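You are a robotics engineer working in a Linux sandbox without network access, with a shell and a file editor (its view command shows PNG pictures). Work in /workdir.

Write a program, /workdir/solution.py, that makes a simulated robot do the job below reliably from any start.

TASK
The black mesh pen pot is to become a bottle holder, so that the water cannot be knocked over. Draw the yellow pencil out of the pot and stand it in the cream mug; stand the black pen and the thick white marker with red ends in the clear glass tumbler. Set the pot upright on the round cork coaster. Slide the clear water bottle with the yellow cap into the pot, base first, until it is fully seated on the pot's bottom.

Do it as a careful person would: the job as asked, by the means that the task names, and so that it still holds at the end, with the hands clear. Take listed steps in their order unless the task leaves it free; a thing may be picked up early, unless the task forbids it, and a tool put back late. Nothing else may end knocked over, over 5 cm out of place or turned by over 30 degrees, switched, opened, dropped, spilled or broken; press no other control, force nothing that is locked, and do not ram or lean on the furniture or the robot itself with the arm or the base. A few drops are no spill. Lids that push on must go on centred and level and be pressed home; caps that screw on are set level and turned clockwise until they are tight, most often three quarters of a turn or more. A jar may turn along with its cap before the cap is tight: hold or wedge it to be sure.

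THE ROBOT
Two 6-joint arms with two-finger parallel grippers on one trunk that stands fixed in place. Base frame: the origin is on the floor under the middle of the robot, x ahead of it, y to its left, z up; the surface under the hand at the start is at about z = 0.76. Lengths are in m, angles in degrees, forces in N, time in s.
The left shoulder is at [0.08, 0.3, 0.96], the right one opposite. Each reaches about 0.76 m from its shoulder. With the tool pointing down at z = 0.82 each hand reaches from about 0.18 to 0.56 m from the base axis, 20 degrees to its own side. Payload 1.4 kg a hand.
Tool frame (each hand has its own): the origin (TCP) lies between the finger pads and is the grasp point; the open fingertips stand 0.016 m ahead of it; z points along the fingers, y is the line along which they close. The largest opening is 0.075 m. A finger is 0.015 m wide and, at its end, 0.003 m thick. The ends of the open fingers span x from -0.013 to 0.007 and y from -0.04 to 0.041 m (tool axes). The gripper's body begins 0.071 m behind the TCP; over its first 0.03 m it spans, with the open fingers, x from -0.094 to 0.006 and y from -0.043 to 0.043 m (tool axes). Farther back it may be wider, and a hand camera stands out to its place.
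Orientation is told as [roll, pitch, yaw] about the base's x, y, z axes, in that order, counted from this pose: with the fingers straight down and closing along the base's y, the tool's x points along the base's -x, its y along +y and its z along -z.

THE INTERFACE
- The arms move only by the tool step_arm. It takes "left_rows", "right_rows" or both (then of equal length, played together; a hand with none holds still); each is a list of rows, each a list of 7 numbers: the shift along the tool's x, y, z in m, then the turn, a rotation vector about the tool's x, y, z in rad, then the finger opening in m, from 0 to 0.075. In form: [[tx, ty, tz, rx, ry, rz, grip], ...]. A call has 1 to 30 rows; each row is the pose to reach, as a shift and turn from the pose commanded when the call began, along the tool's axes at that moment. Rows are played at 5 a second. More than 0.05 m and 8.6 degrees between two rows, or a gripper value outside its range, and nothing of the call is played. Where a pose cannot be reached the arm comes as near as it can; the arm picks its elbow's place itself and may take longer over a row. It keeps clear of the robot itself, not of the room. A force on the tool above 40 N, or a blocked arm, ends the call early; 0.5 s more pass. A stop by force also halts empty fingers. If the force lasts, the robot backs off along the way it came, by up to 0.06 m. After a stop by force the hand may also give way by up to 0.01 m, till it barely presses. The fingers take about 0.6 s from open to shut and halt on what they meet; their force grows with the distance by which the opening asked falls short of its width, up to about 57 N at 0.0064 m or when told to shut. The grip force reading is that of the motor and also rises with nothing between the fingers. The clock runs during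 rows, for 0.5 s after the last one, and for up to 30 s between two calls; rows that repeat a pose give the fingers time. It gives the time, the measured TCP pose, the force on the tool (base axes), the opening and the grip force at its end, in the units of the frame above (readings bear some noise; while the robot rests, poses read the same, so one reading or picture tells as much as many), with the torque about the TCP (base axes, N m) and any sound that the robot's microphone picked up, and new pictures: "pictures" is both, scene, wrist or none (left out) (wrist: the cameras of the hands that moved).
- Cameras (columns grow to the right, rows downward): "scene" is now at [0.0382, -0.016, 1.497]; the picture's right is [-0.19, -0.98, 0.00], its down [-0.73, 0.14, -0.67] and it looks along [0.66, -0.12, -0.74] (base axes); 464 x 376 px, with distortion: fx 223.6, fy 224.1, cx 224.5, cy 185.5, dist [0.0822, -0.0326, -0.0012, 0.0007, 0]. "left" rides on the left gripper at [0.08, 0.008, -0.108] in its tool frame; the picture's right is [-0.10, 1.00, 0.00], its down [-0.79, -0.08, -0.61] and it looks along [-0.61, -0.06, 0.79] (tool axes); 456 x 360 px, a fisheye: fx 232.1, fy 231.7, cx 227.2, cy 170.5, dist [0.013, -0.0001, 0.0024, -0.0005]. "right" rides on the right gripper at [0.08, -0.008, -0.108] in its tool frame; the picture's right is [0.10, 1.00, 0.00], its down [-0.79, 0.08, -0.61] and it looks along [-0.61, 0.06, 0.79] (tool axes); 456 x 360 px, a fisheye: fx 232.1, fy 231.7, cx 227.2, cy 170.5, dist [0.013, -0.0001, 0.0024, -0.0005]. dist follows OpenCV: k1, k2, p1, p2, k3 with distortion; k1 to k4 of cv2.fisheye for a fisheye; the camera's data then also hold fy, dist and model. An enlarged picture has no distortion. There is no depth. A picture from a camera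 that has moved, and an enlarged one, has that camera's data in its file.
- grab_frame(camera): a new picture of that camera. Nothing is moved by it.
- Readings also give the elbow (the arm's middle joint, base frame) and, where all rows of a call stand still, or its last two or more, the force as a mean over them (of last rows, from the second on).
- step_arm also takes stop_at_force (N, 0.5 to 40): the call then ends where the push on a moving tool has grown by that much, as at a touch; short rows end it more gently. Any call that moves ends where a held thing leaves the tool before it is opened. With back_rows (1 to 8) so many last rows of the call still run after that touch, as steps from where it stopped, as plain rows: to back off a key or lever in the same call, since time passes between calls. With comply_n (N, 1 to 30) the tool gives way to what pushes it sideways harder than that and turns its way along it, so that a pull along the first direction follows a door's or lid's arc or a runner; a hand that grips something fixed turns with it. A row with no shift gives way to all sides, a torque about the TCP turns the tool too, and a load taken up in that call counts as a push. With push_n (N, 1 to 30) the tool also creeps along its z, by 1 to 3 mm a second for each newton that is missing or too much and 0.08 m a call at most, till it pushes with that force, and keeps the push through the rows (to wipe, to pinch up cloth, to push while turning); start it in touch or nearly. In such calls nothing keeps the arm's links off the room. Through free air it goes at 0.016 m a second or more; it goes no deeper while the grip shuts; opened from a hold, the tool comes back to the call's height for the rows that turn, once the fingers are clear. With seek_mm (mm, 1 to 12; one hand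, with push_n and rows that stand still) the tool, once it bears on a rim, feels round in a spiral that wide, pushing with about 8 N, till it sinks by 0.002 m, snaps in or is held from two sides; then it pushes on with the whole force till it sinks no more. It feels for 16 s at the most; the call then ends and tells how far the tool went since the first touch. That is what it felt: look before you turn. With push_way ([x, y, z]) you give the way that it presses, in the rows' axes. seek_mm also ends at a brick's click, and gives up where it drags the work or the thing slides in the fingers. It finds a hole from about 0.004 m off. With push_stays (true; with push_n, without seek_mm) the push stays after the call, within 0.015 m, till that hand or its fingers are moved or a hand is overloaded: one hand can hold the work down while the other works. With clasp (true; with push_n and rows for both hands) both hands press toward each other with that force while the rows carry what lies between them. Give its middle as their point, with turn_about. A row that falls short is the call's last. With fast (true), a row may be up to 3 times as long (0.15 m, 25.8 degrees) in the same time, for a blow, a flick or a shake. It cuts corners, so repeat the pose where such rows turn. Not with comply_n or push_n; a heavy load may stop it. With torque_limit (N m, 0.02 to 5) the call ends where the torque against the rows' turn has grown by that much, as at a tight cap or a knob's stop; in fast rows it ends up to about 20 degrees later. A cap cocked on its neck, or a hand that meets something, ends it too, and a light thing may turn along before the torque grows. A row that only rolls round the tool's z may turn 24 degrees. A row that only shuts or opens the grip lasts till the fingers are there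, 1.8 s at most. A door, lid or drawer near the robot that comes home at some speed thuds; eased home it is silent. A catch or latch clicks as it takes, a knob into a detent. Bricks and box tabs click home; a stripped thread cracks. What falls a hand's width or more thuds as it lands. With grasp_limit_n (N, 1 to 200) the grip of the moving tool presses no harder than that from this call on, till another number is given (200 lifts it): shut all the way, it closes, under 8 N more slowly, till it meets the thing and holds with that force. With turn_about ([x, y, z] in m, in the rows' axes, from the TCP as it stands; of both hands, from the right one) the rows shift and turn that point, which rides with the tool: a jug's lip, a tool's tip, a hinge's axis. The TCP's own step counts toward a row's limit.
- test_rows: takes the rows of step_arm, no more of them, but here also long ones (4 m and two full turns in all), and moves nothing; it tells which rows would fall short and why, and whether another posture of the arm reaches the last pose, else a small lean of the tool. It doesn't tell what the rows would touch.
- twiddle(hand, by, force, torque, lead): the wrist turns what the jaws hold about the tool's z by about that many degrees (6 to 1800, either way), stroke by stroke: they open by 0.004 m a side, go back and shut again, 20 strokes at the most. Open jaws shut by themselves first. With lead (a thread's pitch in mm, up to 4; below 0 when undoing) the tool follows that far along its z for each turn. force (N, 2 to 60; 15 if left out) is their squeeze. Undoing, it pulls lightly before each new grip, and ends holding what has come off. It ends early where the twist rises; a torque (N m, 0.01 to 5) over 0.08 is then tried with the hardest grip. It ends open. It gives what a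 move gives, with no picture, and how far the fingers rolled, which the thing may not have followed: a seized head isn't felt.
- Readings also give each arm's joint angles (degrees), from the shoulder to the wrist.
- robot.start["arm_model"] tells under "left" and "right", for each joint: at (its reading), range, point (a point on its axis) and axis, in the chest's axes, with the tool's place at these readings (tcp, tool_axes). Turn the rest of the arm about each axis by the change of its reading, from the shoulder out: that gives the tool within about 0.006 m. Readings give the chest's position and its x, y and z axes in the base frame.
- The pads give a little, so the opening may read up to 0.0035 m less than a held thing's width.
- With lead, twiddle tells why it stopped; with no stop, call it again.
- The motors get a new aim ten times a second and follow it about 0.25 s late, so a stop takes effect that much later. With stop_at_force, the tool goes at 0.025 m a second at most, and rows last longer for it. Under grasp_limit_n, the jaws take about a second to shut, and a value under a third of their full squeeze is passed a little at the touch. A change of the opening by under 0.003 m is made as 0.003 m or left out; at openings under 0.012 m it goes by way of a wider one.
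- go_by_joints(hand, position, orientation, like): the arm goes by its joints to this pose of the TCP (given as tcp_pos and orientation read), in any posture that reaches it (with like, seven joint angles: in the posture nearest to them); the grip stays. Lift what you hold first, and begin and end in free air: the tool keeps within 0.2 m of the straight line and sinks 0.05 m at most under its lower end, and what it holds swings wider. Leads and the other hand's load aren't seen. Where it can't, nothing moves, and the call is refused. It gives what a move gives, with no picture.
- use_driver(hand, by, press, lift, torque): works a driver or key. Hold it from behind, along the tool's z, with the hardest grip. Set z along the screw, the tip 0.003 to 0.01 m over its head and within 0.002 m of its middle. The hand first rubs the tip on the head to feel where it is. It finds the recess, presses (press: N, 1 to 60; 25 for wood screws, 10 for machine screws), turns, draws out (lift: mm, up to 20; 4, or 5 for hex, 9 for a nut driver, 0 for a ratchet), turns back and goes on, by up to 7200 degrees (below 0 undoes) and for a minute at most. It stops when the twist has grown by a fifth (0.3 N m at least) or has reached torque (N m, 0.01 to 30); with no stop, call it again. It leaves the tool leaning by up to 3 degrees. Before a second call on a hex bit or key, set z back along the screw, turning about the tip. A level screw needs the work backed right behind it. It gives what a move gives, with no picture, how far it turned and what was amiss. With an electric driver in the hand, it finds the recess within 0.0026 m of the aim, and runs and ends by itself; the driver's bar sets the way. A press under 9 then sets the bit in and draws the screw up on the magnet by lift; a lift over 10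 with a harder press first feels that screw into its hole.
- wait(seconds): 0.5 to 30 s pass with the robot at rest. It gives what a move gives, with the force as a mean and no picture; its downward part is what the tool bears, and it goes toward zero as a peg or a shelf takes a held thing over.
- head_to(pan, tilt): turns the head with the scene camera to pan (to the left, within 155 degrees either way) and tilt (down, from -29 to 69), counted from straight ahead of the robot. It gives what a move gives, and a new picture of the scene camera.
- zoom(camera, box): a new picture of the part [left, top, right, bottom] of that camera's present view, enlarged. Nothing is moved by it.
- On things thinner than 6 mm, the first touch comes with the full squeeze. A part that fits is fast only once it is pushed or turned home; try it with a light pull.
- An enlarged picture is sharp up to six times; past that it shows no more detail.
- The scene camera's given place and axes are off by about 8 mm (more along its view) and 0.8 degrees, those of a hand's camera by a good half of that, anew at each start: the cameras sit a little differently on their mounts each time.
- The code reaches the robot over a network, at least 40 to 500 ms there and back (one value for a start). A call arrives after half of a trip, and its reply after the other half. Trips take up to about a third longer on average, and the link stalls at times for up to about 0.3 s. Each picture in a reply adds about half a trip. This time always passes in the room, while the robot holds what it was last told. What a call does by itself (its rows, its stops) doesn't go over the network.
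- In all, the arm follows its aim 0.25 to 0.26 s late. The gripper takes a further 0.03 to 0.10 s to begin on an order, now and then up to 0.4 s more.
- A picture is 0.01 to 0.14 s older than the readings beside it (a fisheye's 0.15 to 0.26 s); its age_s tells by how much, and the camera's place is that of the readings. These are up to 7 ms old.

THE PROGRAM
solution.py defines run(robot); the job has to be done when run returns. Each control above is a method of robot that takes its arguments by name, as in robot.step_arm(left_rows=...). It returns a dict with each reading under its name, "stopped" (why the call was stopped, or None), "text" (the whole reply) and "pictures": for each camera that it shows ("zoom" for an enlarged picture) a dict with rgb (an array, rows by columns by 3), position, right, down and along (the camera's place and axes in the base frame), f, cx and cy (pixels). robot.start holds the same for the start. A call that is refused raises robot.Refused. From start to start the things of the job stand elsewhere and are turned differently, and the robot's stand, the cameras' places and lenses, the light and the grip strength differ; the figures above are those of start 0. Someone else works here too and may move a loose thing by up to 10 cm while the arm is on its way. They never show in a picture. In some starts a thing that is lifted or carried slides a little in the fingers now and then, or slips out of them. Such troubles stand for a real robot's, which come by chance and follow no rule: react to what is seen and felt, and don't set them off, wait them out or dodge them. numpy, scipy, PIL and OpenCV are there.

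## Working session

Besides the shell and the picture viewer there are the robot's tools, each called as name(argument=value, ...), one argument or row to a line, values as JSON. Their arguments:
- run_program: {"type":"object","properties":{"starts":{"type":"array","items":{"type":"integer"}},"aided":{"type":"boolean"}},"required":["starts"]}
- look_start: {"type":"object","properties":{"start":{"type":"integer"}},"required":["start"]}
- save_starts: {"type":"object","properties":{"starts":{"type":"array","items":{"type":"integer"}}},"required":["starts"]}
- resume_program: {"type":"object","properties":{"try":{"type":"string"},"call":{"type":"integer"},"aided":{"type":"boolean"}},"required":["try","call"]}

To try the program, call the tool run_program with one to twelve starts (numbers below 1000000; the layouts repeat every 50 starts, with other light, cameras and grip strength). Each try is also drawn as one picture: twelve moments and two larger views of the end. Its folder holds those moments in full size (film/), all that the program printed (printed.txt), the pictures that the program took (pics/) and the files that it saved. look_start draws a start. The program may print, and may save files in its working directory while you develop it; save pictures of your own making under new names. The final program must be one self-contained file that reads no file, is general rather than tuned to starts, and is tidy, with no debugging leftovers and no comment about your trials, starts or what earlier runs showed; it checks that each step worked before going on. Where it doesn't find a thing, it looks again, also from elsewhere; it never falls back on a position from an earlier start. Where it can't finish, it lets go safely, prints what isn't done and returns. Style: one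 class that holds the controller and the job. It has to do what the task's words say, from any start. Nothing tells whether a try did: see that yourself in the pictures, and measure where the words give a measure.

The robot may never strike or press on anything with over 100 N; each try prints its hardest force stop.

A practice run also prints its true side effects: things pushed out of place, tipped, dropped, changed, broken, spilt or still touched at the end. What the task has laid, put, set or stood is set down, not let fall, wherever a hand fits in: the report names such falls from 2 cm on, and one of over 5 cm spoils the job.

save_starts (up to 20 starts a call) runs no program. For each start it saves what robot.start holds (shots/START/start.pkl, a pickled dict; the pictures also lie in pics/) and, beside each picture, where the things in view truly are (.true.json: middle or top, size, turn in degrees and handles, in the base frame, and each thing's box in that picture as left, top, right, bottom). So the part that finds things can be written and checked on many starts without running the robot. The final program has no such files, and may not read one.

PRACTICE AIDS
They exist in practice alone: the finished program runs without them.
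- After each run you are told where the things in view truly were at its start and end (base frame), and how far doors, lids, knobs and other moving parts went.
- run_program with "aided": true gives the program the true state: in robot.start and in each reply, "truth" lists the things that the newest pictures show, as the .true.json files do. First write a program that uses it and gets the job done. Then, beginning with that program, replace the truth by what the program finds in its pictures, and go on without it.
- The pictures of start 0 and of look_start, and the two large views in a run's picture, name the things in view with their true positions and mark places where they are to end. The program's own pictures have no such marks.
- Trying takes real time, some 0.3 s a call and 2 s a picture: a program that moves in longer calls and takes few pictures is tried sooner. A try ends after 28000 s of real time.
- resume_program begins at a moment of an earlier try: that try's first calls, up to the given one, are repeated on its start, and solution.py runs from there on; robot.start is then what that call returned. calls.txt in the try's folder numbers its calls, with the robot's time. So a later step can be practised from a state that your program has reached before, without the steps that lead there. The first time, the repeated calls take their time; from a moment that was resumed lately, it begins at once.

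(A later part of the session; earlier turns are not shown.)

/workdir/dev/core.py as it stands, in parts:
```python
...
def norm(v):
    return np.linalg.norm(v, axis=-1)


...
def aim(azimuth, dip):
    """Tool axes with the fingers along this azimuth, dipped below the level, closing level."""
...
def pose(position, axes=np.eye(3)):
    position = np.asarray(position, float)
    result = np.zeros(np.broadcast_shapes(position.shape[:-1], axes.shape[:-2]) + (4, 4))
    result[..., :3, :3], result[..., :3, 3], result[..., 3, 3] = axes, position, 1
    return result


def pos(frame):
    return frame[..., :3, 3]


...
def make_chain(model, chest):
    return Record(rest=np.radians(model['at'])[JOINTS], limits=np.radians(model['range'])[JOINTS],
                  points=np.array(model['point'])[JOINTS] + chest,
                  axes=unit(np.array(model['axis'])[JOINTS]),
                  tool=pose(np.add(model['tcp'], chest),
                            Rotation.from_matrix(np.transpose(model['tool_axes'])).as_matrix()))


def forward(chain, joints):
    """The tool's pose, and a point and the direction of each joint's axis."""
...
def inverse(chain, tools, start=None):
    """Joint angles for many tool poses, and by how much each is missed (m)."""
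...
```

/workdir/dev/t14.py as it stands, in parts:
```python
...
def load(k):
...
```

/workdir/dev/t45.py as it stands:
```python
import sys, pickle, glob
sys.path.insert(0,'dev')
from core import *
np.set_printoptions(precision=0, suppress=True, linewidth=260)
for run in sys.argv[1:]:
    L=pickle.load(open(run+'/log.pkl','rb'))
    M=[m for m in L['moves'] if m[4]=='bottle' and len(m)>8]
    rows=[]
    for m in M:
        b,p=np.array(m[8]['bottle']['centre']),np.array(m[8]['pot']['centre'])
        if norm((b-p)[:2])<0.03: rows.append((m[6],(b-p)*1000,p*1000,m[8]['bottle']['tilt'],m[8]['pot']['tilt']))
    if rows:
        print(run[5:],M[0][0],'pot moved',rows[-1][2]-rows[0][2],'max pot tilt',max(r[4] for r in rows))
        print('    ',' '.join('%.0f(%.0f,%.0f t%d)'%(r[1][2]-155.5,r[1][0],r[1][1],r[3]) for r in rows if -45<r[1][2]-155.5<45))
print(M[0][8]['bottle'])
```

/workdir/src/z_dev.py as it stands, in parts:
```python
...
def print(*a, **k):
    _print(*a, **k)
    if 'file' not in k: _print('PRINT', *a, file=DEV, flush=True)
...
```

run_program(
  starts=[33,50,51,52,53,54,55,56,57,58,71,77],
  aided=true,
)

```text
start 33: the program ran to its end; ended at 450 s after 324 calls; force stops 0; side effects: none; picture: runs/030_start33/film.png
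truly, at the start (base frame, m): pencil middle [0.459, -0.044, 0.849], turned 126.0 degrees; mug middle [0.462, 0.314, 0.807], turned -126.0 degrees; marker pen middle [0.45, -0.004, 0.831], turned -9.0 degrees; tumbler middle [0.478, 0.125, 0.806], turned -125.0 degrees; pen middle [0.469, -0.016, 0.835], turned -179.0 degrees; pen pot middle [0.441, -0.018, 0.809], turned -115.0 degrees; coaster middle [0.633, -0.042, 0.763], turned -144.0 degrees; water bottle middle [0.494, -0.141, 0.866], turned -110.0 degrees; lid middle [0.494, -0.141, 0.97], turned -110.0 degrees; backtick key middle [0.49, -0.571, 0.792], slid to -0.0 (shut 0.0, open 0.004); escape key middle [0.514, -0.566, 0.795], slid to -0.0 (shut 0.0, open 0.004); tab key middle [0.473, -0.58, 0.79], slid to -0.0 (shut 0.0, open 0.004); control key middle [0.417, -0.589, 0.785], slid to -0.0 (shut 0.0, open 0.004); caps lock key middle [0.455, -0.586, 0.788], slid to -0.0 (shut 0.0, open 0.004); shift key middle [0.437, -0.595, 0.787], slid to -0.0 (shut 0.0, open 0.004); one key middle [0.494, -0.59, 0.792], slid to -0.0 (shut 0.0, open 0.004)
truly, at the end (base frame, m): pencil middle [0.481, 0.298, 0.85], turned 87.0 degrees; mug middle [0.463, 0.314, 0.807], turned -126.0 degrees; marker pen middle [0.482, 0.101, 0.84], turned 95.0 degrees; tumbler middle [0.478, 0.125, 0.806], turned -125.0 degrees; pen middle [0.485, 0.153, 0.841], turned -114.0 degrees; pen pot middle [0.635, -0.041, 0.815], turned -132.0 degrees; coaster middle [0.634, -0.042, 0.763], turned -143.0 degrees; water bottle middle [0.633, -0.04, 0.876], turned -107.0 degrees; control key middle [0.417, -0.589, 0.785], slid to -0.0 (shut 0.0, open 0.004); shift key middle [0.437, -0.595, 0.787], slid to -0.0 (shut 0.0, open 0.004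); lid middle [0.633, -0.04, 0.98], turned -107.0 degrees; meta key middle [0.422, -0.612, 0.785], slid to -0.0 (shut 0.0, open 0.004); z key middle [0.444, -0.625, 0.787], slid to -0.0 (shut 0.0, open 0.004)
truly, parts that move: backtick key slides from 0 (shut) to 4 (open) mm: -0 at the start, -0 to -0 on the way, -0 at the end; escape key slides from 0 (shut) to 4 (open) mm: -0 at the start, -0 to -0 on the way, -0 at the end; tab key slides from 0 (shut) to 4 (open) mm: -0 at the start, -0 to -0 on the way, -0 at the end; control key slides from 0 (shut) to 4 (open) mm: -0 at the start, -0 to -0 on the way, -0 at the end; caps lock key slides from 0 (shut) to 4 (open) mm: -0 at the start, -0 to -0 on the way, -0 at the end; shift key slides from 0 (shut) to 4 (open) mm: -0 at the start, -0 to -0 on the way, -0 at the end; one key slides from 0 (shut) to 4 (open) mm: -0 at the start, -0 to -0 on the way, -0 at the end; monitor power button slides from 0 (shut) to 2 (open) mm: -0 at the start, -0 to -0 on the way, -0 at the end
Setback: no free way for the left arm.
The job is done.

start 50: the program ran to its end; ended at 457 s after 334 calls; force stops 0; side effects: none; picture: runs/030_start50/film.png
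truly, at the start (base frame, m): pencil middle [0.432, 0.029, 0.849], turned 48.0 degrees; mug middle [0.497, 0.199, 0.807], turned 33.0 degrees; marker pen middle [0.469, 0.047, 0.831], turned -86.0 degrees; tumbler middle [0.637, 0.178, 0.806], turned -93.0 degrees; pen middle [0.461, 0.026, 0.835], turned 103.0 degrees; pen pot middle [0.453, 0.053, 0.809], turned 168.0 degrees; coaster middle [0.642, -0.032, 0.763], turned 167.0 degrees; water bottle middle [0.524, -0.266, 0.866], turned 167.0 degrees; lid middle [0.524, -0.266, 0.97], turned 167.0 degrees; backtick key middle [0.49, -0.571, 0.792], slid to -0.0 (shut 0.0, open 0.004); escape key middle [0.514, -0.566, 0.795], slid to -0.0 (shut 0.0, open 0.004); tab key middle [0.473, -0.58, 0.79], slid to -0.0 (shut 0.0, open 0.004); control key middle [0.417, -0.589, 0.785], slid to -0.0 (shut 0.0, open 0.004); caps lock key middle [0.455, -0.586, 0.788], slid to -0.0 (shut 0.0, open 0.004); shift key middle [0.437, -0.595, 0.787], slid to -0.0 (shut 0.0, open 0.004); one key middle [0.494, -0.59, 0.792], slid to -0.0 (shut 0.0, open 0.004)
truly, at the end (base frame, m): pencil middle [0.468, 0.177, 0.838], turned 45.0 degrees; mug middle [0.497, 0.199, 0.807], turned 33.0 degrees; marker pen middle [0.62, 0.16, 0.84], turned 46.0 degrees; tumbler middle [0.637, 0.178, 0.806], turned -93.0 degrees; pen middle [0.663, 0.192, 0.841], turned -154.0 degrees; pen pot middle [0.642, -0.025, 0.815], turned 129.0 degrees; coaster middle [0.643, -0.031, 0.763], turned 167.0 degrees; water bottle middle [0.644, -0.023, 0.876], turned 164.0 degrees; control key middle [0.417, -0.589, 0.785], slid to -0.0 (shut 0.0, open 0.004); shift key middle [0.437, -0.595, 0.787], slid to -0.0 (shut 0.0, open 0.004); escape key middle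 [0.514, -0.566, 0.795], slid to -0.0 (shut 0.0, open 0.004); meta key middle [0.422, -0.612, 0.785], slid to -0.0 (shut 0.0, open 0.004); z key middle [0.444, -0.625, 0.787], slid to -0.0 (shut 0.0, open 0.004); microphone middle [0.274, -0.753, 1.199], turned to -0.0 degrees (shut -90.0, open 90.0); alt key middle [0.426, -0.636, 0.785], slid to -0.0 (shut 0.0, open 0.004)
truly, parts that move: backtick key slides from 0 (shut) to 4 (open) mm: -0 at the start, -0 to -0 on the way, -0 at the end; escape key slides from 0 (shut) to 4 (open) mm: -0 at the start, -0 to -0 on the way, -0 at the end; tab key slides from 0 (shut) to 4 (open) mm: -0 at the start, -0 to -0 on the way, -0 at the end; control key slides from 0 (shut) to 4 (open) mm: -0 at the start, -0 to -0 on the way, -0 at the end; caps lock key slides from 0 (shut) to 4 (open) mm: -0 at the start, -0 to -0 on the way, -0 at the end; shift key slides from 0 (shut) to 4 (open) mm: -0 at the start, -0 to -0 on the way, -0 at the end; one key slides from 0 (shut) to 4 (open) mm: -0 at the start, -0 to -0 on the way, -0 at the end; monitor power button slides from 0 (shut) to 2 (open) mm: -0 at the start, -0 to -0 on the way, -0 at the end
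Setback: no free way for the left arm.
The job is done.

start 51: the program ran to its end; ended at 494 s after 379 calls; force stops 0; side effects: none; picture: runs/030_start51/film.png
truly, at the start (base frame, m): pencil middle [0.492, 0.098, 0.849], turned -145.0 degrees; mug middle [0.458, 0.309, 0.807], turned -110.0 degrees; marker pen middle [0.452, 0.089, 0.831], turned 80.0 degrees; tumbler middle [0.659, 0.132, 0.806], turned 33.0 degrees; pen middle [0.465, 0.108, 0.835], turned -90.0 degrees; pen pot middle [0.466, 0.08, 0.809], turned -26.0 degrees; coaster middle [0.609, -0.024, 0.763], turned -102.0 degrees; water bottle middle [0.586, -0.176, 0.866], turned -36.0 degrees; lid middle [0.586, -0.176, 0.97], turned -36.0 degrees; backtick key middle [0.49, -0.521, 0.792], slid to -0.0 (shut 0.0, open 0.004); tab key middle [0.473, -0.53, 0.79], slid to -0.0 (shut 0.0, open 0.004); control key middle [0.417, -0.539, 0.785], slid to -0.0 (shut 0.0, open 0.004); escape key middle [0.514, -0.516, 0.795], slid to -0.0 (shut 0.0, open 0.004); caps lock key middle [0.455, -0.536, 0.788], slid to -0.0 (shut 0.0, open 0.004); shift key middle [0.437, -0.545, 0.787], slid to -0.0 (shut 0.0, open 0.004); one key middle [0.494, -0.54, 0.792], slid to -0.0 (shut 0.0, open 0.004)
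truly, at the end (base frame, m): pencil middle [0.484, 0.248, 0.851], turned 56.0 degrees; mug middle [0.499, 0.254, 0.807], turned -105.0 degrees; marker pen middle [0.64, 0.131, 0.834], turned 0.0 degrees; tumbler middle [0.659, 0.132, 0.806], turned 33.0 degrees; pen middle [0.662, 0.16, 0.842], turned -85.0 degrees; pen pot middle [0.611, -0.022, 0.815], turned -19.0 degrees; coaster middle [0.609, -0.023, 0.763], turned -102.0 degrees; water bottle middle [0.61, -0.021, 0.876], turned -29.0 degrees; control key middle [0.417, -0.539, 0.785], slid to -0.0 (shut 0.0, open 0.004); caps lock key middle [0.455, -0.536, 0.788], slid to -0.0 (shut 0.0, open 0.004); shift key middle [0.437, -0.545, 0.787], slid to -0.0 (shut 0.0, open 0.004); tab key middle [0.473, -0.53, 0.79], slid to -0.0 (shut 0.0, open 0.004); backtick key middle [0.49, -0.521, 0.792], slid to -0.0 (shut 0.0, open 0.004); escape key middle [0.514, -0.516, 0.795], slid to -0.0 (shut 0.0, open 0.004); meta key middle [0.422, -0.562, 0.785], slid to -0.0 (shut 0.0, open 0.004); one key middle [0.494, -0.54, 0.792], slid to -0.0 (shut 0.0, open 0.004)
truly, parts that move: backtick key slides from 0 (shut) to 4 (open) mm: -0 at the start, -0 to -0 on the way, -0 at the end; tab key slides from 0 (shut) to 4 (open) mm: -0 at the start, -0 to -0 on the way, -0 at the end; control key slides from 0 (shut) to 4 (open) mm: -0 at the start, -0 to -0 on the way, -0 at the end; escape key slides from 0 (shut) to 4 (open) mm: -0 at the start, -0 to -0 on the way, -0 at the end; caps lock key slides from 0 (shut) to 4 (open) mm: -0 at the start, -0 to -0 on the way, -0 at the end; shift key slides from 0 (shut) to 4 (open) mm: -0 at the start, -0 to -0 on the way, -0 at the end; one key slides from 0 (shut) to 4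 (open) mm: -0 at the start, -0 to -0 on the way, -0 at the end; function one key slides from 0 (shut) to 4 (open) mm: -0 at the start, -0 to -0 on the way, -0 at the end
Setback: no free way for the left arm.
The job is done.

start 52: the program ran to its end; ended at 517 s after 323 calls; force stops 0; side effects: none; picture: runs/030_start52/film.png
truly, at the start (base frame, m): pencil middle [0.495, 0.101, 0.849], turned -34.0 degrees; mug middle [0.656, 0.307, 0.807], turned 62.0 degrees; marker pen middle [0.518, 0.067, 0.831], turned -168.0 degrees; tumbler middle [0.686, 0.099, 0.806], turned 23.0 degrees; pen middle [0.495, 0.072, 0.835], turned 21.0 degrees; pen pot middle [0.521, 0.083, 0.809], turned 86.0 degrees; coaster middle [0.617, -0.129, 0.763], turned 51.0 degrees; water bottle middle [0.484, -0.292, 0.866], turned -125.0 degrees; lid middle [0.484, -0.292, 0.97], turned -126.0 degrees; control key middle [0.467, -0.589, 0.785], slid to -0.0 (shut 0.0, open 0.004); shift key middle [0.487, -0.595, 0.787], slid to -0.0 (shut 0.0, open 0.004); caps lock key middle [0.505, -0.586, 0.788], slid to -0.0 (shut 0.0, open 0.004); tab key middle [0.523, -0.58, 0.79], slid to -0.0 (shut 0.0, open 0.004); meta key middle [0.472, -0.612, 0.785], slid to -0.0 (shut 0.0, open 0.004); backtick key middle [0.54, -0.571, 0.792], slid to -0.0 (shut 0.0, open 0.004); escape key middle [0.564, -0.566, 0.795], slid to -0.0 (shut 0.0, open 0.004)
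truly, at the end (base frame, m): pencil middle [0.624, 0.272, 0.851], turned 33.0 degrees; mug middle [0.656, 0.307, 0.807], turned 62.0 degrees; marker pen middle [0.667, 0.111, 0.838], turned -5.0 degrees; tumbler middle [0.686, 0.099, 0.806], turned 23.0 degrees; pen middle [0.673, 0.096, 0.828], turned -9.0 degrees; pen pot middle [0.618, -0.126, 0.815], turned 89.0 degrees; coaster middle [0.618, -0.128, 0.763], turned 50.0 degrees; water bottle middle [0.618, -0.123, 0.876], turned -128.0 degrees; lid middle [0.618, -0.123, 0.98], turned -128.0 degrees; tab key middle [0.523, -0.58, 0.79], slid to -0.0 (shut 0.0, open 0.004); backtick key middle [0.54, -0.571, 0.792], slid to -0.0 (shut 0.0, open 0.004)
truly, parts that move: control key slides from 0 (shut) to 4 (open) mm: -0 at the start, -0 to -0 on the way, -0 at the end; shift key slides from 0 (shut) to 4 (open) mm: -0 at the start, -0 to -0 on the way, -0 at the end; caps lock key slides from 0 (shut) to 4 (open) mm: -0 at the start, -0 to -0 on the way, -0 at the end; tab key slides from 0 (shut) to 4 (open) mm: -0 at the start, -0 to -0 on the way, -0 at the end; meta key slides from 0 (shut) to 4 (open) mm: -0 at the start, -0 to -0 on the way, -0 at the end; backtick key slides from 0 (shut) to 4 (open) mm: -0 at the start, -0 to -0 on the way, -0 at the end; escape key slides from 0 (shut) to 4 (open) mm: -0 at the start, -0 to -0 on the way, -0 at the end; one key slides from 0 (shut) to 4 (open) mm: -0 at the start, -0 to -0 on the way, -0 at the end
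Setback: no free way for the left arm.
The job is done.

start 53: the program ran to its end; ended at 498 s after 324 calls; force stops 0; side effects: none; picture: runs/030_start53/film.png
truly, at the start (base frame, m): pencil middle [0.422, -0.052, 0.849], turned 127.0 degrees; mug middle [0.436, 0.188, 0.807], turned -159.0 degrees; marker pen middle [0.412, -0.012, 0.831], turned -7.0 degrees; tumbler middle [0.565, 0.1, 0.806], turned -12.0 degrees; pen middle [0.431, -0.024, 0.835], turned -178.0 degrees; pen pot middle [0.403, -0.026, 0.809], turned -114.0 degrees; coaster middle [0.548, -0.173, 0.763], turned 160.0 degrees; water bottle middle [0.392, -0.225, 0.866], turned -114.0 degrees; lid middle [0.392, -0.225, 0.97], turned -114.0 degrees; headphones middle [0.638, -0.578, 0.802], turned -90.0 degrees; headphone lead middle [0.62, -0.567, 0.77]; escape key middle [0.464, -0.616, 0.795], slid to -0.0 (shut 0.0, open 0.004); memory stick middle [0.8, -0.203, 0.764], turned -78.0 degrees; function one key middle [0.468, -0.64, 0.795], slid to -0.0 (shut 0.0, open 0.004); memory stick middle [0.8, -0.152, 0.764], turned -103.0 degrees; caps lock key middle [0.405, -0.636, 0.788], slid to -0.0 (shut 0.0, open 0.004)
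truly, at the end (base frame, m): pencil middle [0.453, 0.163, 0.852], turned 94.0 degrees; mug middle [0.436, 0.188, 0.807], turned -159.0 degrees; marker pen middle [0.571, 0.076, 0.84], turned 92.0 degrees; tumbler middle [0.565, 0.1, 0.806], turned -12.0 degrees; pen middle [0.566, 0.13, 0.842], turned -104.0 degrees; pen pot middle [0.552, -0.172, 0.815], turned -145.0 degrees; coaster middle [0.549, -0.173, 0.763], turned 160.0 degrees; water bottle middle [0.555, -0.17, 0.876], turned -113.0 degrees; lid middle [0.555, -0.17, 0.98], turned -113.0 degrees; backtick key middle [0.44, -0.621, 0.792], slid to -0.0 (shut 0.0, open 0.004); escape key middle [0.464, -0.616, 0.795], slid to -0.0 (shut 0.0, open 0.004); tab key middle [0.423, -0.63, 0.79], slid to -0.0 (shut 0.0, open 0.004); control key middle [0.367, -0.639, 0.785], slid to -0.0 (shut 0.0, open 0.004); caps lock key middle [0.405, -0.636, 0.788], slid to -0.0 (shut 0.0, open 0.004); shift key middle [0.387, -0.645, 0.787], slid to -0.0 (shut 0.0, open 0.004)
truly, parts that move: escape key slides from 0 (shut) to 4 (open) mm: -0 at the start, -0 to -0 on the way, -0 at the end; function one key slides from 0 (shut) to 4 (open) mm: -0 at the start, -0 to -0 on the way, -0 at the end; caps lock key slides from 0 (shut) to 4 (open) mm: -0 at the start, -0 to -0 on the way, -0 at the end; control key slides from 0 (shut) to 4 (open) mm: -0 at the start, -0 to -0 on the way, -0 at the end; shift key slides from 0 (shut) to 4 (open) mm: -0 at the start, -0 to -0 on the way, -0 at the end; a key slides from 0 (shut) to 4 (open) mm: -0 at the start, -0 to -0 on the way, -0 at the end; backtick key slides from 0 (shut) to 4 (open) mm: -0 at the start, -0 to -0 on the way, -0 at the end; tab key slides from 0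 (shut) to 4 (open) mm: -0 at the start, -0 to -0 on the way, -0 at the end
Setback: no free way for the left arm.
The job is done.

start 54: the program ran to its end; ended at 457 s after 338 calls; force stops 0; side effects: none; picture: runs/030_start54/film.png
truly, at the start (base frame, m): pencil middle [0.559, 0.024, 0.849], turned 132.0 degrees; mug middle [0.503, 0.241, 0.807], turned -103.0 degrees; marker pen middle [0.545, 0.063, 0.831], turned -2.0 degrees; tumbler middle [0.679, 0.066, 0.806], turned 70.0 degrees; pen middle [0.566, 0.053, 0.835], turned -173.0 degrees; pen pot middle [0.538, 0.048, 0.809], turned -109.0 degrees; coaster middle [0.658, -0.107, 0.763], turned 151.0 degrees; water bottle middle [0.483, -0.322, 0.866], turned -156.0 degrees; lid middle [0.483, -0.322, 0.97], turned -156.0 degrees; control key middle [0.467, -0.639, 0.785], slid to -0.0 (shut 0.0, open 0.004); shift key middle [0.487, -0.645, 0.787], slid to -0.0 (shut 0.0, open 0.004); caps lock key middle [0.505, -0.636, 0.788], slid to -0.0 (shut 0.0, open 0.004); tab key middle [0.523, -0.63, 0.79], slid to -0.0 (shut 0.0, open 0.004); backtick key middle [0.54, -0.621, 0.792], slid to -0.0 (shut 0.0, open 0.004); meta key middle [0.472, -0.662, 0.785], slid to -0.0 (shut 0.0, open 0.004); escape key middle [0.564, -0.616, 0.795], slid to -0.0 (shut 0.0, open 0.004)
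truly, at the end (base frame, m): pencil middle [0.498, 0.243, 0.838], turned 55.0 degrees; mug middle [0.503, 0.241, 0.807], turned -103.0 degrees; marker pen middle [0.655, 0.07, 0.839], turned -5.0 degrees; tumbler middle [0.679, 0.066, 0.806], turned 70.0 degrees; pen middle [0.71, 0.062, 0.842], turned -177.0 degrees; pen pot middle [0.658, -0.104, 0.815], turned -149.0 degrees; coaster middle [0.659, -0.107, 0.763], turned 151.0 degrees; water bottle middle [0.659, -0.102, 0.876], turned -141.0 degrees; lid middle [0.659, -0.102, 0.98], turned -141.0 degrees
truly, parts that move: control key slides from 0 (shut) to 4 (open) mm: -0 at the start, -0 to -0 on the way, -0 at the end; shift key slides from 0 (shut) to 4 (open) mm: -0 at the start, -0 to -0 on the way, -0 at the end; caps lock key slides from 0 (shut) to 4 (open) mm: -0 at the start, -0 to -0 on the way, -0 at the end; tab key slides from 0 (shut) to 4 (open) mm: -0 at the start, -0 to -0 on the way, -0 at the end; backtick key slides from 0 (shut) to 4 (open) mm: -0 at the start, -0 to -0 on the way, -0 at the end; meta key slides from 0 (shut) to 4 (open) mm: -0 at the start, -0 to -0 on the way, -0 at the end; escape key slides from 0 (shut) to 4 (open) mm: -0 at the start, -0 to -0 on the way, -0 at the end; one key slides from 0 (shut) to 4 (open) mm: -0 at the start, -0 to -0 on the way, -0 at the end
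Setback: no free way for the left arm.
The job is done.

start 55: the program ran to its end; ended at 517 s after 340 calls; force stops 0; side effects: none; picture: runs/030_start55/film.png
truly, at the start (base frame, m): pencil middle [0.563, 0.015, 0.849], turned 151.0 degrees; mug middle [0.66, 0.236, 0.807], turned -33.0 degrees; marker pen middle [0.537, 0.048, 0.831], turned 17.0 degrees; tumbler middle [0.675, -0.003, 0.806], turned 35.0 degrees; pen middle [0.56, 0.045, 0.835], turned -154.0 degrees; pen pot middle [0.535, 0.031, 0.809], turned -90.0 degrees; coaster middle [0.527, -0.133, 0.763], turned 121.0 degrees; water bottle middle [0.581, -0.251, 0.866], turned -92.0 degrees; lid middle [0.581, -0.251, 0.97], turned -92.0 degrees; control key middle [0.467, -0.639, 0.785], slid to -0.0 (shut 0.0, open 0.004); backtick key middle [0.54, -0.621, 0.792], slid to -0.0 (shut 0.0, open 0.004); tab key middle [0.523, -0.63, 0.79], slid to -0.0 (shut 0.0, open 0.004); caps lock key middle [0.505, -0.636, 0.788], slid to -0.0 (shut 0.0, open 0.004); escape key middle [0.564, -0.616, 0.795], slid to -0.0 (shut 0.0, open 0.004); shift key middle [0.487, -0.645, 0.787], slid to -0.0 (shut 0.0, open 0.004); one key middle [0.544, -0.64, 0.792], slid to -0.0 (shut 0.0, open 0.004)
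truly, at the end (base frame, m): pencil middle [0.649, 0.215, 0.851], turned 99.0 degrees; mug middle [0.66, 0.236, 0.807], turned -33.0 degrees; marker pen middle [0.65, -0.004, 0.84], turned -4.0 degrees; tumbler middle [0.675, -0.003, 0.806], turned 35.0 degrees; pen middle [0.676, 0.009, 0.828], turned -104.0 degrees; pen pot middle [0.528, -0.126, 0.815], turned -81.0 degrees; coaster middle [0.528, -0.133, 0.763], turned 121.0 degrees; water bottle middle [0.526, -0.123, 0.876], turned -88.0 degrees; lid middle [0.526, -0.123, 0.98], turned -88.0 degrees
truly, parts that move: control key slides from 0 (shut) to 4 (open) mm: -0 at the start, -0 to -0 on the way, -0 at the end; backtick key slides from 0 (shut) to 4 (open) mm: -0 at the start, -0 to -0 on the way, -0 at the end; tab key slides from 0 (shut) to 4 (open) mm: -0 at the start, -0 to -0 on the way, -0 at the end; caps lock key slides from 0 (shut) to 4 (open) mm: -0 at the start, -0 to -0 on the way, -0 at the end; escape key slides from 0 (shut) to 4 (open) mm: -0 at the start, -0 to -0 on the way, -0 at the end; shift key slides from 0 (shut) to 4 (open) mm: -0 at the start, -0 to -0 on the way, -0 at the end; one key slides from 0 (shut) to 4 (open) mm: -0 at the start, -0 to -0 on the way, -0 at the end; meta key slides from 0 (shut) to 4 (open) mm: -0 at the start, -0 to -0 on the way, -0 at the end
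Setback: no free way for the left arm.
The job is done.

start 56: the program ran to its end; ended at 550 s after 326 calls; force stops 0; side effects: none; picture: runs/030_start56/film.png
truly, at the start (base frame, m): pencil middle [0.441, 0.175, 0.849], turned -24.0 degrees; mug middle [0.514, 0.289, 0.807], turned 89.0 degrees; marker pen middle [0.469, 0.145, 0.831], turned -158.0 degrees; tumbler middle [0.586, 0.072, 0.806], turned -132.0 degrees; pen middle [0.447, 0.146, 0.835], turned 31.0 degrees; pen pot middle [0.47, 0.162, 0.809], turned 95.0 degrees; coaster middle [0.563, -0.122, 0.763], turned -178.0 degrees; water bottle middle [0.491, -0.294, 0.866], turned -175.0 degrees; lid middle [0.491, -0.294, 0.97], turned -175.0 degrees; control key middle [0.417, -0.589, 0.785], slid to -0.0 (shut 0.0, open 0.004); caps lock key middle [0.455, -0.586, 0.788], slid to -0.0 (shut 0.0, open 0.004); shift key middle [0.437, -0.595, 0.787], slid to -0.0 (shut 0.0, open 0.004); tab key middle [0.473, -0.58, 0.79], slid to -0.0 (shut 0.0, open 0.004); backtick key middle [0.49, -0.571, 0.792], slid to -0.0 (shut 0.0, open 0.004); meta key middle [0.422, -0.612, 0.785], slid to -0.0 (shut 0.0, open 0.004); escape key middle [0.514, -0.566, 0.795], slid to -0.0 (shut 0.0, open 0.004)
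truly, at the end (base frame, m): pencil middle [0.499, 0.259, 0.838], turned 25.0 degrees; mug middle [0.515, 0.289, 0.807], turned 89.0 degrees; marker pen middle [0.596, 0.048, 0.839], turned 101.0 degrees; tumbler middle [0.586, 0.072, 0.806], turned -132.0 degrees; pen middle [0.565, 0.093, 0.842], turned -54.0 degrees; pen pot middle [0.567, -0.121, 0.815], turned 77.0 degrees; coaster middle [0.564, -0.122, 0.763], turned -178.0 degrees; water bottle middle [0.568, -0.122, 0.876], turned -176.0 degrees; lid middle [0.568, -0.122, 0.98], turned -176.0 degrees; control key middle [0.417, -0.589, 0.785], slid to -0.0 (shut 0.0, open 0.004); caps lock key middle [0.455, -0.586, 0.788], slid to -0.0 (shut 0.0, open 0.004); shift key middle [0.437, -0.595, 0.787], slid to -0.0 (shut 0.0, open 0.004); meta key middle [0.422, -0.612, 0.785], slid to -0.0 (shut 0.0, open 0.004); a key middle [0.46, -0.612, 0.788], slid to -0.0 (shut 0.0, open 0.004); z key middle [0.444, -0.625, 0.787], slid to -0.0 (shut 0.0, open 0.004)
truly, parts that move: control key slides from 0 (shut) to 4 (open) mm: -0 at the start, -0 to -0 on the way, -0 at the end; caps lock key slides from 0 (shut) to 4 (open) mm: -0 at the start, -0 to -0 on the way, -0 at the end; shift key slides from 0 (shut) to 4 (open) mm: -0 at the start, -0 to -0 on the way, -0 at the end; tab key slides from 0 (shut) to 4 (open) mm: -0 at the start, -0 to -0 on the way, -0 at the end; backtick key slides from 0 (shut) to 4 (open) mm: -0 at the start, -0 to -0 on the way, -0 at the end; meta key slides from 0 (shut) to 4 (open) mm: -0 at the start, -0 to -0 on the way, -0 at the end; escape key slides from 0 (shut) to 4 (open) mm: -0 at the start, -0 to -0 on the way, -0 at the end; one key slides from 0 (shut) to 4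 (open) mm: -0 at the start, -0 to -0 on the way, -0 at the end
Setback: no free way for the left arm.
The job is done.

start 57: the program ran to its end; ended at 613 s after 462 calls; force stops 0; side effects: none; picture: runs/030_start57/film.png
truly, at the start (base frame, m): pencil middle [0.448, 0.193, 0.849], turned -93.0 degrees; mug middle [0.505, 0.31, 0.807], turned -56.0 degrees; marker pen middle [0.43, 0.156, 0.831], turned 132.0 degrees; tumbler middle [0.597, 0.114, 0.806], turned 104.0 degrees; pen middle [0.423, 0.178, 0.835], turned -38.0 degrees; pen pot middle [0.446, 0.161, 0.809], turned 26.0 degrees; coaster middle [0.627, -0.104, 0.763], turned -148.0 degrees; water bottle middle [0.475, -0.135, 0.866], turned -72.0 degrees; lid middle [0.475, -0.135, 0.97], turned -72.0 degrees; backtick key middle [0.49, -0.521, 0.792], slid to -0.0 (shut 0.0, open 0.004); tab key middle [0.473, -0.53, 0.79], slid to -0.0 (shut 0.0, open 0.004); control key middle [0.417, -0.539, 0.785], slid to -0.0 (shut 0.0, open 0.004); caps lock key middle [0.455, -0.536, 0.788], slid to -0.0 (shut 0.0, open 0.004); escape key middle [0.514, -0.516, 0.795], slid to -0.0 (shut 0.0, open 0.004); shift key middle [0.437, -0.545, 0.787], slid to -0.0 (shut 0.0, open 0.004); one key middle [0.494, -0.54, 0.792], slid to -0.0 (shut 0.0, open 0.004)
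truly, at the end (base frame, m): pencil middle [0.482, 0.311, 0.838], turned 28.0 degrees; mug middle [0.505, 0.31, 0.807], turned -56.0 degrees; marker pen middle [0.571, 0.11, 0.839], turned 11.0 degrees; tumbler middle [0.597, 0.114, 0.806], turned 104.0 degrees; pen middle [0.62, 0.115, 0.837], turned -172.0 degrees; pen pot middle [0.628, -0.098, 0.815], turned 11.0 degrees; coaster middle [0.627, -0.104, 0.763], turned -148.0 degrees; water bottle middle [0.629, -0.097, 0.876], turned -86.0 degrees; control key middle [0.417, -0.539, 0.785], slid to -0.0 (shut 0.0, open 0.004); lid middle [0.629, -0.097, 0.98], turned -86.0 degrees; caps lock key middle [0.455, -0.536, 0.788], slid to -0.0 (shut 0.0, open 0.004); shift key middle [0.437, -0.545, 0.787], slid to -0.0 (shut 0.0, open 0.004); tab key middle [0.473, -0.53, 0.79], slid to -0.0 (shut 0.0, open 0.004); backtick key middle [0.49, -0.521, 0.792], slid to -0.0 (shut 0.0, open 0.004); escape key middle [0.514, -0.516, 0.795], slid to -0.0 (shut 0.0, open 0.004); meta key middle [0.422, -0.562, 0.785], slid to -0.0 (shut 0.0, open 0.004)
truly, parts that move: backtick key slides from 0 (shut) to 4 (open) mm: -0 at the start, -0 to -0 on the way, -0 at the end; tab key slides from 0 (shut) to 4 (open) mm: -0 at the start, -0 to -0 on the way, -0 at the end; control key slides from 0 (shut) to 4 (open) mm: -0 at the start, -0 to -0 on the way, -0 at the end; caps lock key slides from 0 (shut) to 4 (open) mm: -0 at the start, -0 to -0 on the way, -0 at the end; escape key slides from 0 (shut) to 4 (open) mm: -0 at the start, -0 to -0 on the way, -0 at the end; shift key slides from 0 (shut) to 4 (open) mm: -0 at the start, -0 to -0 on the way, -0 at the end; one key slides from 0 (shut) to 4 (open) mm: -0 at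 the start, -0 to -0 on the way, -0 at the end; function one key slides from 0 (shut) to 4 (open) mm: -0 at the start, -0 to -0 on the way, -0 at the end
Setback: no free way for the left arm.
The job is done.

start 58: the program ran to its end; ended at 596 s after 339 calls; force stops 0; side effects: none; picture: runs/030_start58/film.png
truly, at the start (base frame, m): pencil middle [0.585, 0.067, 0.849], turned 112.0 degrees; mug middle [0.538, 0.232, 0.807], turned -24.0 degrees; marker pen middle [0.585, 0.109, 0.831], turned -22.0 degrees; tumbler middle [0.719, 0.102, 0.806], turned -101.0 degrees; pen middle [0.601, 0.092, 0.835], turned 167.0 degrees; pen pot middle [0.573, 0.097, 0.809], turned -129.0 degrees; coaster middle [0.647, -0.056, 0.763], turned -158.0 degrees; water bottle middle [0.483, -0.104, 0.866], turned -27.0 degrees; lid middle [0.483, -0.104, 0.97], turned -28.0 degrees; control key middle [0.467, -0.589, 0.785], slid to -0.0 (shut 0.0, open 0.004); caps lock key middle [0.505, -0.586, 0.788], slid to -0.0 (shut 0.0, open 0.004); backtick key middle [0.54, -0.571, 0.792], slid to -0.0 (shut 0.0, open 0.004); tab key middle [0.523, -0.58, 0.79], slid to -0.0 (shut 0.0, open 0.004); shift key middle [0.487, -0.595, 0.787], slid to -0.0 (shut 0.0, open 0.004); escape key middle [0.564, -0.566, 0.795], slid to -0.0 (shut 0.0, open 0.004); meta key middle [0.472, -0.612, 0.785], slid to -0.0 (shut 0.0, open 0.004)
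truly, at the end (base frame, m): pencil middle [0.5, 0.218, 0.851], turned 41.0 degrees; mug middle [0.538, 0.232, 0.807], turned -24.0 degrees; marker pen middle [0.694, 0.104, 0.84], turned -4.0 degrees; tumbler middle [0.719, 0.102, 0.806], turned -101.0 degrees; pen middle [0.71, 0.11, 0.828], turned -41.0 degrees; pen pot middle [0.651, -0.053, 0.815], turned -123.0 degrees; coaster middle [0.648, -0.056, 0.763], turned -158.0 degrees; water bottle middle [0.653, -0.052, 0.876], turned -4.0 degrees; lid middle [0.653, -0.052, 0.98], turned -4.0 degrees; backtick key middle [0.54, -0.571, 0.792], slid to -0.0 (shut 0.0, open 0.004)
truly, parts that move: control key slides from 0 (shut) to 4 (open) mm: -0 at the start, -0 to -0 on the way, -0 at the end; caps lock key slides from 0 (shut) to 4 (open) mm: -0 at the start, -0 to -0 on the way, -0 at the end; backtick key slides from 0 (shut) to 4 (open) mm: -0 at the start, -0 to -0 on the way, -0 at the end; tab key slides from 0 (shut) to 4 (open) mm: -0 at the start, -0 to -0 on the way, -0 at the end; shift key slides from 0 (shut) to 4 (open) mm: -0 at the start, -0 to -0 on the way, -0 at the end; escape key slides from 0 (shut) to 4 (open) mm: -0 at the start, -0 to -0 on the way, -0 at the end; meta key slides from 0 (shut) to 4 (open) mm: -0 at the start, -0 to -0 on the way, -0 at the end; one key slides from 0 (shut) to 4 (open) mm: -0 at the start, -0 to -0 on the way, -0 at the end
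Setback: no free way for the left arm.
The job is done.

start 71: the program ran to its end; ended at 482 s after 331 calls; force stops 0; side effects: none; picture: runs/030_start71/film.png
truly, at the start (base frame, m): pencil middle [0.431, 0.065, 0.849], turned 11.0 degrees; mug middle [0.48, 0.211, 0.807], turned 54.0 degrees; marker pen middle [0.471, 0.057, 0.831], turned -124.0 degrees; tumbler middle [0.626, 0.143, 0.806], turned 169.0 degrees; pen middle [0.452, 0.045, 0.835], turned 66.0 degrees; pen pot middle [0.462, 0.071, 0.809], turned 130.0 degrees; coaster middle [0.618, 0.011, 0.763], turned -48.0 degrees; water bottle middle [0.433, -0.167, 0.866], turned 75.0 degrees; lid middle [0.433, -0.167, 0.97], turned 75.0 degrees; backtick key middle [0.49, -0.571, 0.792], slid to -0.0 (shut 0.0, open 0.004); escape key middle [0.514, -0.566, 0.795], slid to -0.0 (shut 0.0, open 0.004); tab key middle [0.473, -0.58, 0.79], slid to -0.0 (shut 0.0, open 0.004); control key middle [0.417, -0.589, 0.785], slid to -0.0 (shut 0.0, open 0.004); caps lock key middle [0.455, -0.586, 0.788], slid to -0.0 (shut 0.0, open 0.004); shift key middle [0.437, -0.595, 0.787], slid to -0.0 (shut 0.0, open 0.004); one key middle [0.494, -0.59, 0.792], slid to -0.0 (shut 0.0, open 0.004)
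truly, at the end (base frame, m): pencil middle [0.453, 0.187, 0.838], turned 14.0 degrees; mug middle [0.48, 0.211, 0.807], turned 54.0 degrees; marker pen middle [0.651, 0.151, 0.839], turned -160.0 degrees; tumbler middle [0.626, 0.143, 0.806], turned 169.0 degrees; pen middle [0.605, 0.122, 0.841], turned 36.0 degrees; pen pot middle [0.613, 0.016, 0.815], turned 124.0 degrees; coaster middle [0.619, 0.011, 0.763], turned -48.0 degrees; water bottle middle [0.613, 0.018, 0.876], turned 60.0 degrees; control key middle [0.417, -0.589, 0.785], slid to -0.0 (shut 0.0, open 0.004); caps lock key middle [0.455, -0.586, 0.788], slid to -0.0 (shut 0.0, open 0.004); shift key middle [0.437, -0.595, 0.787], slid to -0.0 (shut 0.0, open 0.004); lid middle [0.613, 0.018, 0.98], turned 60.0 degrees; meta key middle [0.422, -0.612, 0.785], slid to -0.0 (shut 0.0, open 0.004); a key middle [0.46, -0.612, 0.788], slid to -0.0 (shut 0.0, open 0.004); z key middle [0.444, -0.625, 0.787], slid to -0.0 (shut 0.0, open 0.004)
truly, parts that move: backtick key slides from 0 (shut) to 4 (open) mm: -0 at the start, -0 to -0 on the way, -0 at the end; escape key slides from 0 (shut) to 4 (open) mm: -0 at the start, -0 to -0 on the way, -0 at the end; tab key slides from 0 (shut) to 4 (open) mm: -0 at the start, -0 to -0 on the way, -0 at the end; control key slides from 0 (shut) to 4 (open) mm: -0 at the start, -0 to -0 on the way, -0 at the end; caps lock key slides from 0 (shut) to 4 (open) mm: -0 at the start, -0 to -0 on the way, -0 at the end; shift key slides from 0 (shut) to 4 (open) mm: -0 at the start, -0 to -0 on the way, -0 at the end; one key slides from 0 (shut) to 4 (open) mm: -0 at the start, -0 to -0 on the way, -0 at the end; monitor power button slides from 0 (shut) to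 2 (open) mm: -0 at the start, -0 to -0 on the way, -0 at the end
Setback: no free way for the left arm.
The job is done.

start 77: the program ran to its end; ended at 466 s after 342 calls; force stops 0; side effects: none; picture: runs/030_start77/film.png
truly, at the start (base frame, m): pencil middle [0.437, 0.035, 0.849], turned -178.0 degrees; mug middle [0.515, 0.246, 0.807], turned 152.0 degrees; marker pen middle [0.398, 0.049, 0.831], turned 48.0 degrees; tumbler middle [0.521, 0.021, 0.806], turned 106.0 degrees; pen middle [0.419, 0.058, 0.835], turned -123.0 degrees; pen pot middle [0.405, 0.034, 0.809], turned -59.0 degrees; coaster middle [0.579, -0.124, 0.763], turned -36.0 degrees; water bottle middle [0.431, -0.23, 0.866], turned -50.0 degrees; lid middle [0.431, -0.23, 0.97], turned -50.0 degrees; control key middle [0.367, -0.639, 0.785], slid to -0.0 (shut 0.0, open 0.004); backtick key middle [0.44, -0.621, 0.792], slid to -0.0 (shut 0.0, open 0.004); tab key middle [0.423, -0.63, 0.79], slid to -0.0 (shut 0.0, open 0.004); caps lock key middle [0.405, -0.636, 0.788], slid to -0.0 (shut 0.0, open 0.004); pen middle [0.74, 0.345, 0.765], turned -6.0 degrees; escape key middle [0.464, -0.616, 0.795], slid to -0.0 (shut 0.0, open 0.004); shift key middle [0.387, -0.645, 0.787], slid to -0.0 (shut 0.0, open 0.004)
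truly, at the end (base frame, m): pencil middle [0.516, 0.228, 0.838], turned 29.0 degrees; mug middle [0.515, 0.246, 0.807], turned 152.0 degrees; marker pen middle [0.497, 0.031, 0.839], turned -15.0 degrees; tumbler middle [0.521, 0.021, 0.806], turned 106.0 degrees; pen middle [0.542, -0.001, 0.842], turned 128.0 degrees; pen pot middle [0.577, -0.122, 0.815], turned -58.0 degrees; coaster middle [0.579, -0.124, 0.763], turned -36.0 degrees; water bottle middle [0.575, -0.119, 0.876], turned -33.0 degrees; lid middle [0.575, -0.119, 0.98], turned -33.0 degrees; backtick key middle [0.44, -0.621, 0.792], slid to -0.0 (shut 0.0, open 0.004); escape key middle [0.464, -0.616, 0.795], slid to -0.0 (shut 0.0, open 0.004); tab key middle [0.423, -0.63, 0.79], slid to -0.0 (shut 0.0, open 0.004); caps lock key middle [0.405, -0.636, 0.788], slid to -0.0 (shut 0.0, open 0.004); control key middle [0.367, -0.639, 0.785], slid to -0.0 (shut 0.0, open 0.004); shift key middle [0.387, -0.645, 0.787], slid to -0.0 (shut 0.0, open 0.004); one key middle [0.444, -0.64, 0.792], slid to -0.0 (shut 0.0, open 0.004)
truly, parts that move: control key slides from 0 (shut) to 4 (open) mm: -0 at the start, -0 to -0 on the way, -0 at the end; backtick key slides from 0 (shut) to 4 (open) mm: -0 at the start, -0 to -0 on the way, -0 at the end; tab key slides from 0 (shut) to 4 (open) mm: -0 at the start, -0 to -0 on the way, -0 at the end; caps lock key slides from 0 (shut) to 4 (open) mm: -0 at the start, -0 to -0 on the way, -0 at the end; escape key slides from 0 (shut) to 4 (open) mm: -0 at the start, -0 to -0 on the way, -0 at the end; shift key slides from 0 (shut) to 4 (open) mm: -0 at the start, -0 to -0 on the way, -0 at the end; one key slides from 0 (shut) to 4 (open) mm: -0 at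 the start, -0 to -0 on the way, -0 at the end; function one key slides from 0 (shut) to 4 (open) mm: -0 at the start, -0 to -0 on the way, -0 at the end
Setback: no free way for the left arm.
The job is done.
```

```bash
cd /workdir && cat > dev/t59.py <<'EOF'
import sys,pickle; sys.path.insert(0,'dev')
from core import *
np.set_printoptions(precision=2,suppress=True,linewidth=200)
L=pickle.load(open('runs/030_start50/log.pkl','rb'))
ch=make_chain(L['start']['arm_model']['left'],L['start']['chest position'])
print(np.degrees(ch.limits).T)
for x,y,z in [(0.62,0.25,1.07),(0.56,0.25,1.07),(0.52,0.22,1.07),(0.5,0.25,1.07),(0.55,0.15,1.07),(0.55,0.2,1.05)]:
    for az,dip in [(-65,30),(-55,30),(-45,30),(-55,40),(-55,20)]:
        T=pose([x,y,z],aim(az,dip)); j,m=inverse(ch,T[None]); c=forward(ch,j)[1][:,1:4]
        slack=norm(np.diff(c,axis=1)).sum(1)-norm(c[:,2]-c[:,0])
        print(x,y,z,az,dip,np.degrees(j[0]).round(),'miss %.4f slack %.3f'%(m[0],slack[0]),'cam',pos(T@L['mounts']['left']))
EOF
python3 dev/t59.py;  grep -H -E 'TRUE|TEXT|STALL|RISEN' runs/030*/dev.txt | cut -c1-170; python3 dev/t45.py runs/030*
```

```text
[[-148.  -88.    2.  -88.    2. -118.]
 [ 173.  118.  175.   88.  178.  118.]]
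0.62 0.25 1.07 -65 30 [ -7.  62.   4.  84.  35. -55.] miss 0.0269 slack 0.002 cam [0.58 0.37 1.06]
0.62 0.25 1.07 -55 30 [ -6.  50.  27.  64.  41. -42.] miss 0.0001 slack 0.003 cam [0.56 0.36 1.06]
0.62 0.25 1.07 -45 30 [ -4.  36.  52.  43.  49. -30.] miss 0.0001 slack 0.028 cam [0.54 0.35 1.06]
0.62 0.25 1.07 -55 40 [ -4.  45.  33.  68.  49. -45.] miss 0.0249 slack 0.007 cam [0.56 0.36 1.08]
0.62 0.25 1.07 -55 20 [ -8.  36.  58.  34.  33. -34.] miss 0.0000 slack 0.038 cam [0.56 0.36 1.03]
0.56 0.25 1.07 -65 30 [ -8.  38.  45.  70.  34. -58.] miss 0.0000 slack 0.019 cam [0.52 0.37 1.06]
0.56 0.25 1.07 -55 30 [ -7.  27.  65.  49.  40. -43.] miss 0.0001 slack 0.050 cam [0.5  0.36 1.06]
0.56 0.25 1.07 -45 30 [ -5.  20.  76.  36.  48. -31.] miss 0.0000 slack 0.075 cam [0.48 0.35 1.06]
0.56 0.25 1.07 -55 40 [ -4.  36.  45.  68.  49. -47.] miss 0.0000 slack 0.019 cam [0.5  0.36 1.08]
0.56 0.25 1.07 -55 20 [ -9.  21.  81.  28.  32. -35.] miss 0.0001 slack 0.085 cam [0.5  0.36 1.03]
0.52 0.22 1.07 -65 30 [ -4.  23.  69.  57.  36. -53.] miss 0.0000 slack 0.058 cam [0.48 0.34 1.06]
0.52 0.22 1.07 -55 30 [ -3.  15.  81.  41.  43. -39.] miss 0.0000 slack 0.087 cam [0.46 0.33 1.06]
0.52 0.22 1.07 -45 30 [ -1.  10.  90.  30.  52. -27.] miss 0.0000 slack 0.109 cam [0.44 0.32 1.06]
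0.52 0.22 1.07 -55 40 [ -0.  22.  67.  57.  51. -43.] miss 0.0000 slack 0.054 cam [0.46 0.33 1.08]
0.52 0.22 1.07 -55 20 [ -5.  11.  95.  21.  35. -31.] miss 0.0000 slack 0.124 cam [0.46 0.33 1.03]
0.5 0.25 1.07 -65 30 [ -9.  21.  71.  62.  34. -60.] miss 0.0000 slack 0.063 cam [0.46 0.37 1.06]
0.5 0.25 1.07 -55 30 [ -8.  12.  84.  45.  40. -44.] miss 0.0000 slack 0.094 cam [0.44 0.36 1.06]
0.5 0.25 1.07 -45 30 [ -6.   6.  93.  33.  48. -32.] miss 0.0000 slack 0.119 cam [0.42 0.35 1.06]
0.5 0.25 1.07 -55 40 [ -5.  18.  71.  60.  49. -48.] miss 0.0000 slack 0.063 cam [0.44 0.36 1.08]
0.5 0.25 1.07 -55 20 [-10.   8.  97.  26.  31. -37.] miss 0.0001 slack 0.129 cam [0.44 0.36 1.03]
0.55 0.15 1.07 -65 30 [  5.  28.  63.  48.  42. -41.] miss 0.0001 slack 0.047 cam [0.51 0.27 1.06]
0.55 0.15 1.07 -55 30 [  7.  22.  74.  35.  50. -29.] miss 0.0000 slack 0.071 cam [0.49 0.26 1.06]
0.55 0.15 1.07 -45 30 [  9.  17.  82.  27.  59. -20.] miss 0.0000 slack 0.088 cam [0.47 0.25 1.06]
0.55 0.15 1.07 -55 40 [  9.  30.  56.  55.  57. -34.] miss 0.0000 slack 0.034 cam [0.49 0.26 1.08]
0.55 0.15 1.07 -55 20 [  5.  16.  89.  14.  44. -22.] miss 0.0000 slack 0.109 cam [0.49 0.26 1.03]
0.55 0.2 1.05 -65 30 [ -1.  29.  66.  51.  37. -49.] miss 0.0000 slack 0.052 cam [0.51 0.32 1.04]
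0.55 0.2 1.05 -55 30 [  0.  21.  78.  36.  45. -36.] miss 0.0000 slack 0.080 cam [0.49 0.31 1.04]
0.55 0.2 1.05 -45 30 [  2.  16.  87.  25.  54. -25.] miss 0.0000 slack 0.101 cam [0.47 0.3  1.04]
0.55 0.2 1.05 -55 40 [  2.  28.  62.  54.  53. -40.] miss 0.0000 slack 0.046 cam [0.49 0.31 1.06]
0.55 0.2 1.05 -55 20 [ -2.  17.  92.  15.  38. -28.] miss 0.0000 slack 0.116 cam [0.49 0.31 1.01]
runs/030_start51/dev.txt:   TRUE move mug [ 41. -55.   0.] tilt 0 call 1
runs/030_start51/dev.txt:   TRUE move pen [  7. -30. -12.] tilt 123 call 143
runs/030_start71/dev.txt:   TRUE move pot [-13.   5.   0.] tilt 0 call 299
030_start33 right pot moved [ 0. -1.  0.] max pot tilt 0
     30(2,-2 t1) 29(0,-2 t1) 17(-4,-1 t1) 19(-5,-1 t2) 19(-5,0 t2) 8(-4,0 t2) -4(-5,-1 t2) -12(-4,0 t2) -20(-5,-1 t2) -28(-5,-1 t2) -40(-5,-2 t2)
030_start50 right pot moved [1. 0. 0.] max pot tilt 0
     34(1,-2 t1) 32(1,-2 t1) 30(1,-2 t1) 27(1,-1 t0) 17(0,1 t0) 8(0,0 t0) -4(0,0 t0) -22(-1,-1 t0) -26(1,0 t1) -36(0,1 t0) -44(-1,0 t0)
030_start51 right pot moved [0. 1. 0.] max pot tilt 0
     32(-2,3 t1) 30(-3,3 t1) 22(-2,2 t1) 11(-2,2 t1) -3(-4,1 t1) -6(-2,2 t1) -14(-2,2 t1) -22(-3,1 t1) -32(-3,1 t1)
030_start52 right pot moved [1. 1. 0.] max pot tilt 0
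     32(3,-1 t2) 15(-1,-1 t1) 19(-1,1 t1) 10(-2,1 t1) -1(-2,1 t2) -7(-2,2 t2) -18(-3,2 t2) -28(-4,1 t1) -42(-4,1 t1)
030_start53 right pot moved [1. 0. 0.] max pot tilt 0
     25(-2,-4 t0) 24(-1,0 t0) 20(0,1 t0) 9(0,2 t0) -3(0,2 t1) -16(0,1 t1) -30(-1,3 t0) -39(-1,3 t0)
030_start54 right pot moved [1. 1. 0.] max pot tilt 0
     36(2,0 t1) 34(1,0 t1) 30(-1,0 t0) 15(-3,-1 t0) 16(-2,1 t0) 18(-1,0 t1) 20(-1,0 t1) 9(-2,0 t1) 1(0,1 t1) -11(-2,2 t1) -18(-1,1 t1) -28(-3,0 t1) -30(-2,1 t1) -38(-1,1 t1)
030_start55 right pot moved [2. 6. 0.] max pot tilt 0
     23(3,0 t1) 23(2,0 t1) 21(-3,3 t1) 11(-2,4 t2) 1(1,4 t2) -3(1,4 t2) -9(-3,-1 t2) -18(-6,-2 t1) -18(-6,-2 t1) -26(-5,0 t2) -35(-5,-1 t2)
030_start56 right pot moved [1. 1. 0.] max pot tilt 0
     30(-3,1 t1) 25(-1,1 t0) 22(-2,0 t0) 19(-1,0 t0) 12(-3,0 t1) 1(-3,0 t1) -12(-3,0 t1) -28(-3,1 t1) -37(-2,1 t1)
030_start57 right pot moved [1. 0. 0.] max pot tilt 0
     29(-2,1 t1) 30(-1,-1 t1) 27(-1,-1 t1) 23(-1,0 t0) 13(-1,0 t1) -4(-1,0 t0) -13(-1,0 t0) -26(0,0 t1) -36(-1,-1 t1) -43(0,-1 t1)
030_start58 right pot moved [1. 0. 0.] max pot tilt 0
     32(-3,3 t1) 30(-3,1 t1) 30(-2,0 t0) 27(-1,-1 t1) 19(0,-2 t1) 6(0,-2 t1) -6(0,-2 t1) -20(0,-1 t1) -32(-1,-1 t1) -42(-1,-1 t1)
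030_start71 right pot moved [-11.   6.   0.] max pot tilt 0
     30(-2,4 t1) 30(-1,4 t1) 25(-1,2 t0) 26(-7,5 t3) 17(-7,5 t3) 2(-8,6 t3) -1(-6,7 t2) -1(-6,7 t3) -1(-6,7 t3) -16(3,-2 t3) -20(3,-1 t4) -22(5,1 t3) -32(6,2 t3) -41(6,1 t3)
030_start77 right pot moved [1. 1. 0.] max pot tilt 0
     28(2,-5 t0) 25(3,-4 t1) 18(3,1 t1) 19(0,1 t1) 20(1,2 t1) 22(-1,1 t1) 9(-1,1 t1) 6(1,2 t0) -1(-1,2 t1) -10(1,2 t0) -20(0,2 t0) -28(0,2 t0) -36(-2,2 t0)
{'name': 'water bottle', 'centre': [0.438, -0.232, 0.895], 'size': [0.064, 0.064, 0.213], 'yaw': -50.0, 'tilt': 1, 'foot_top_z': [0.789, 1.002]}
```

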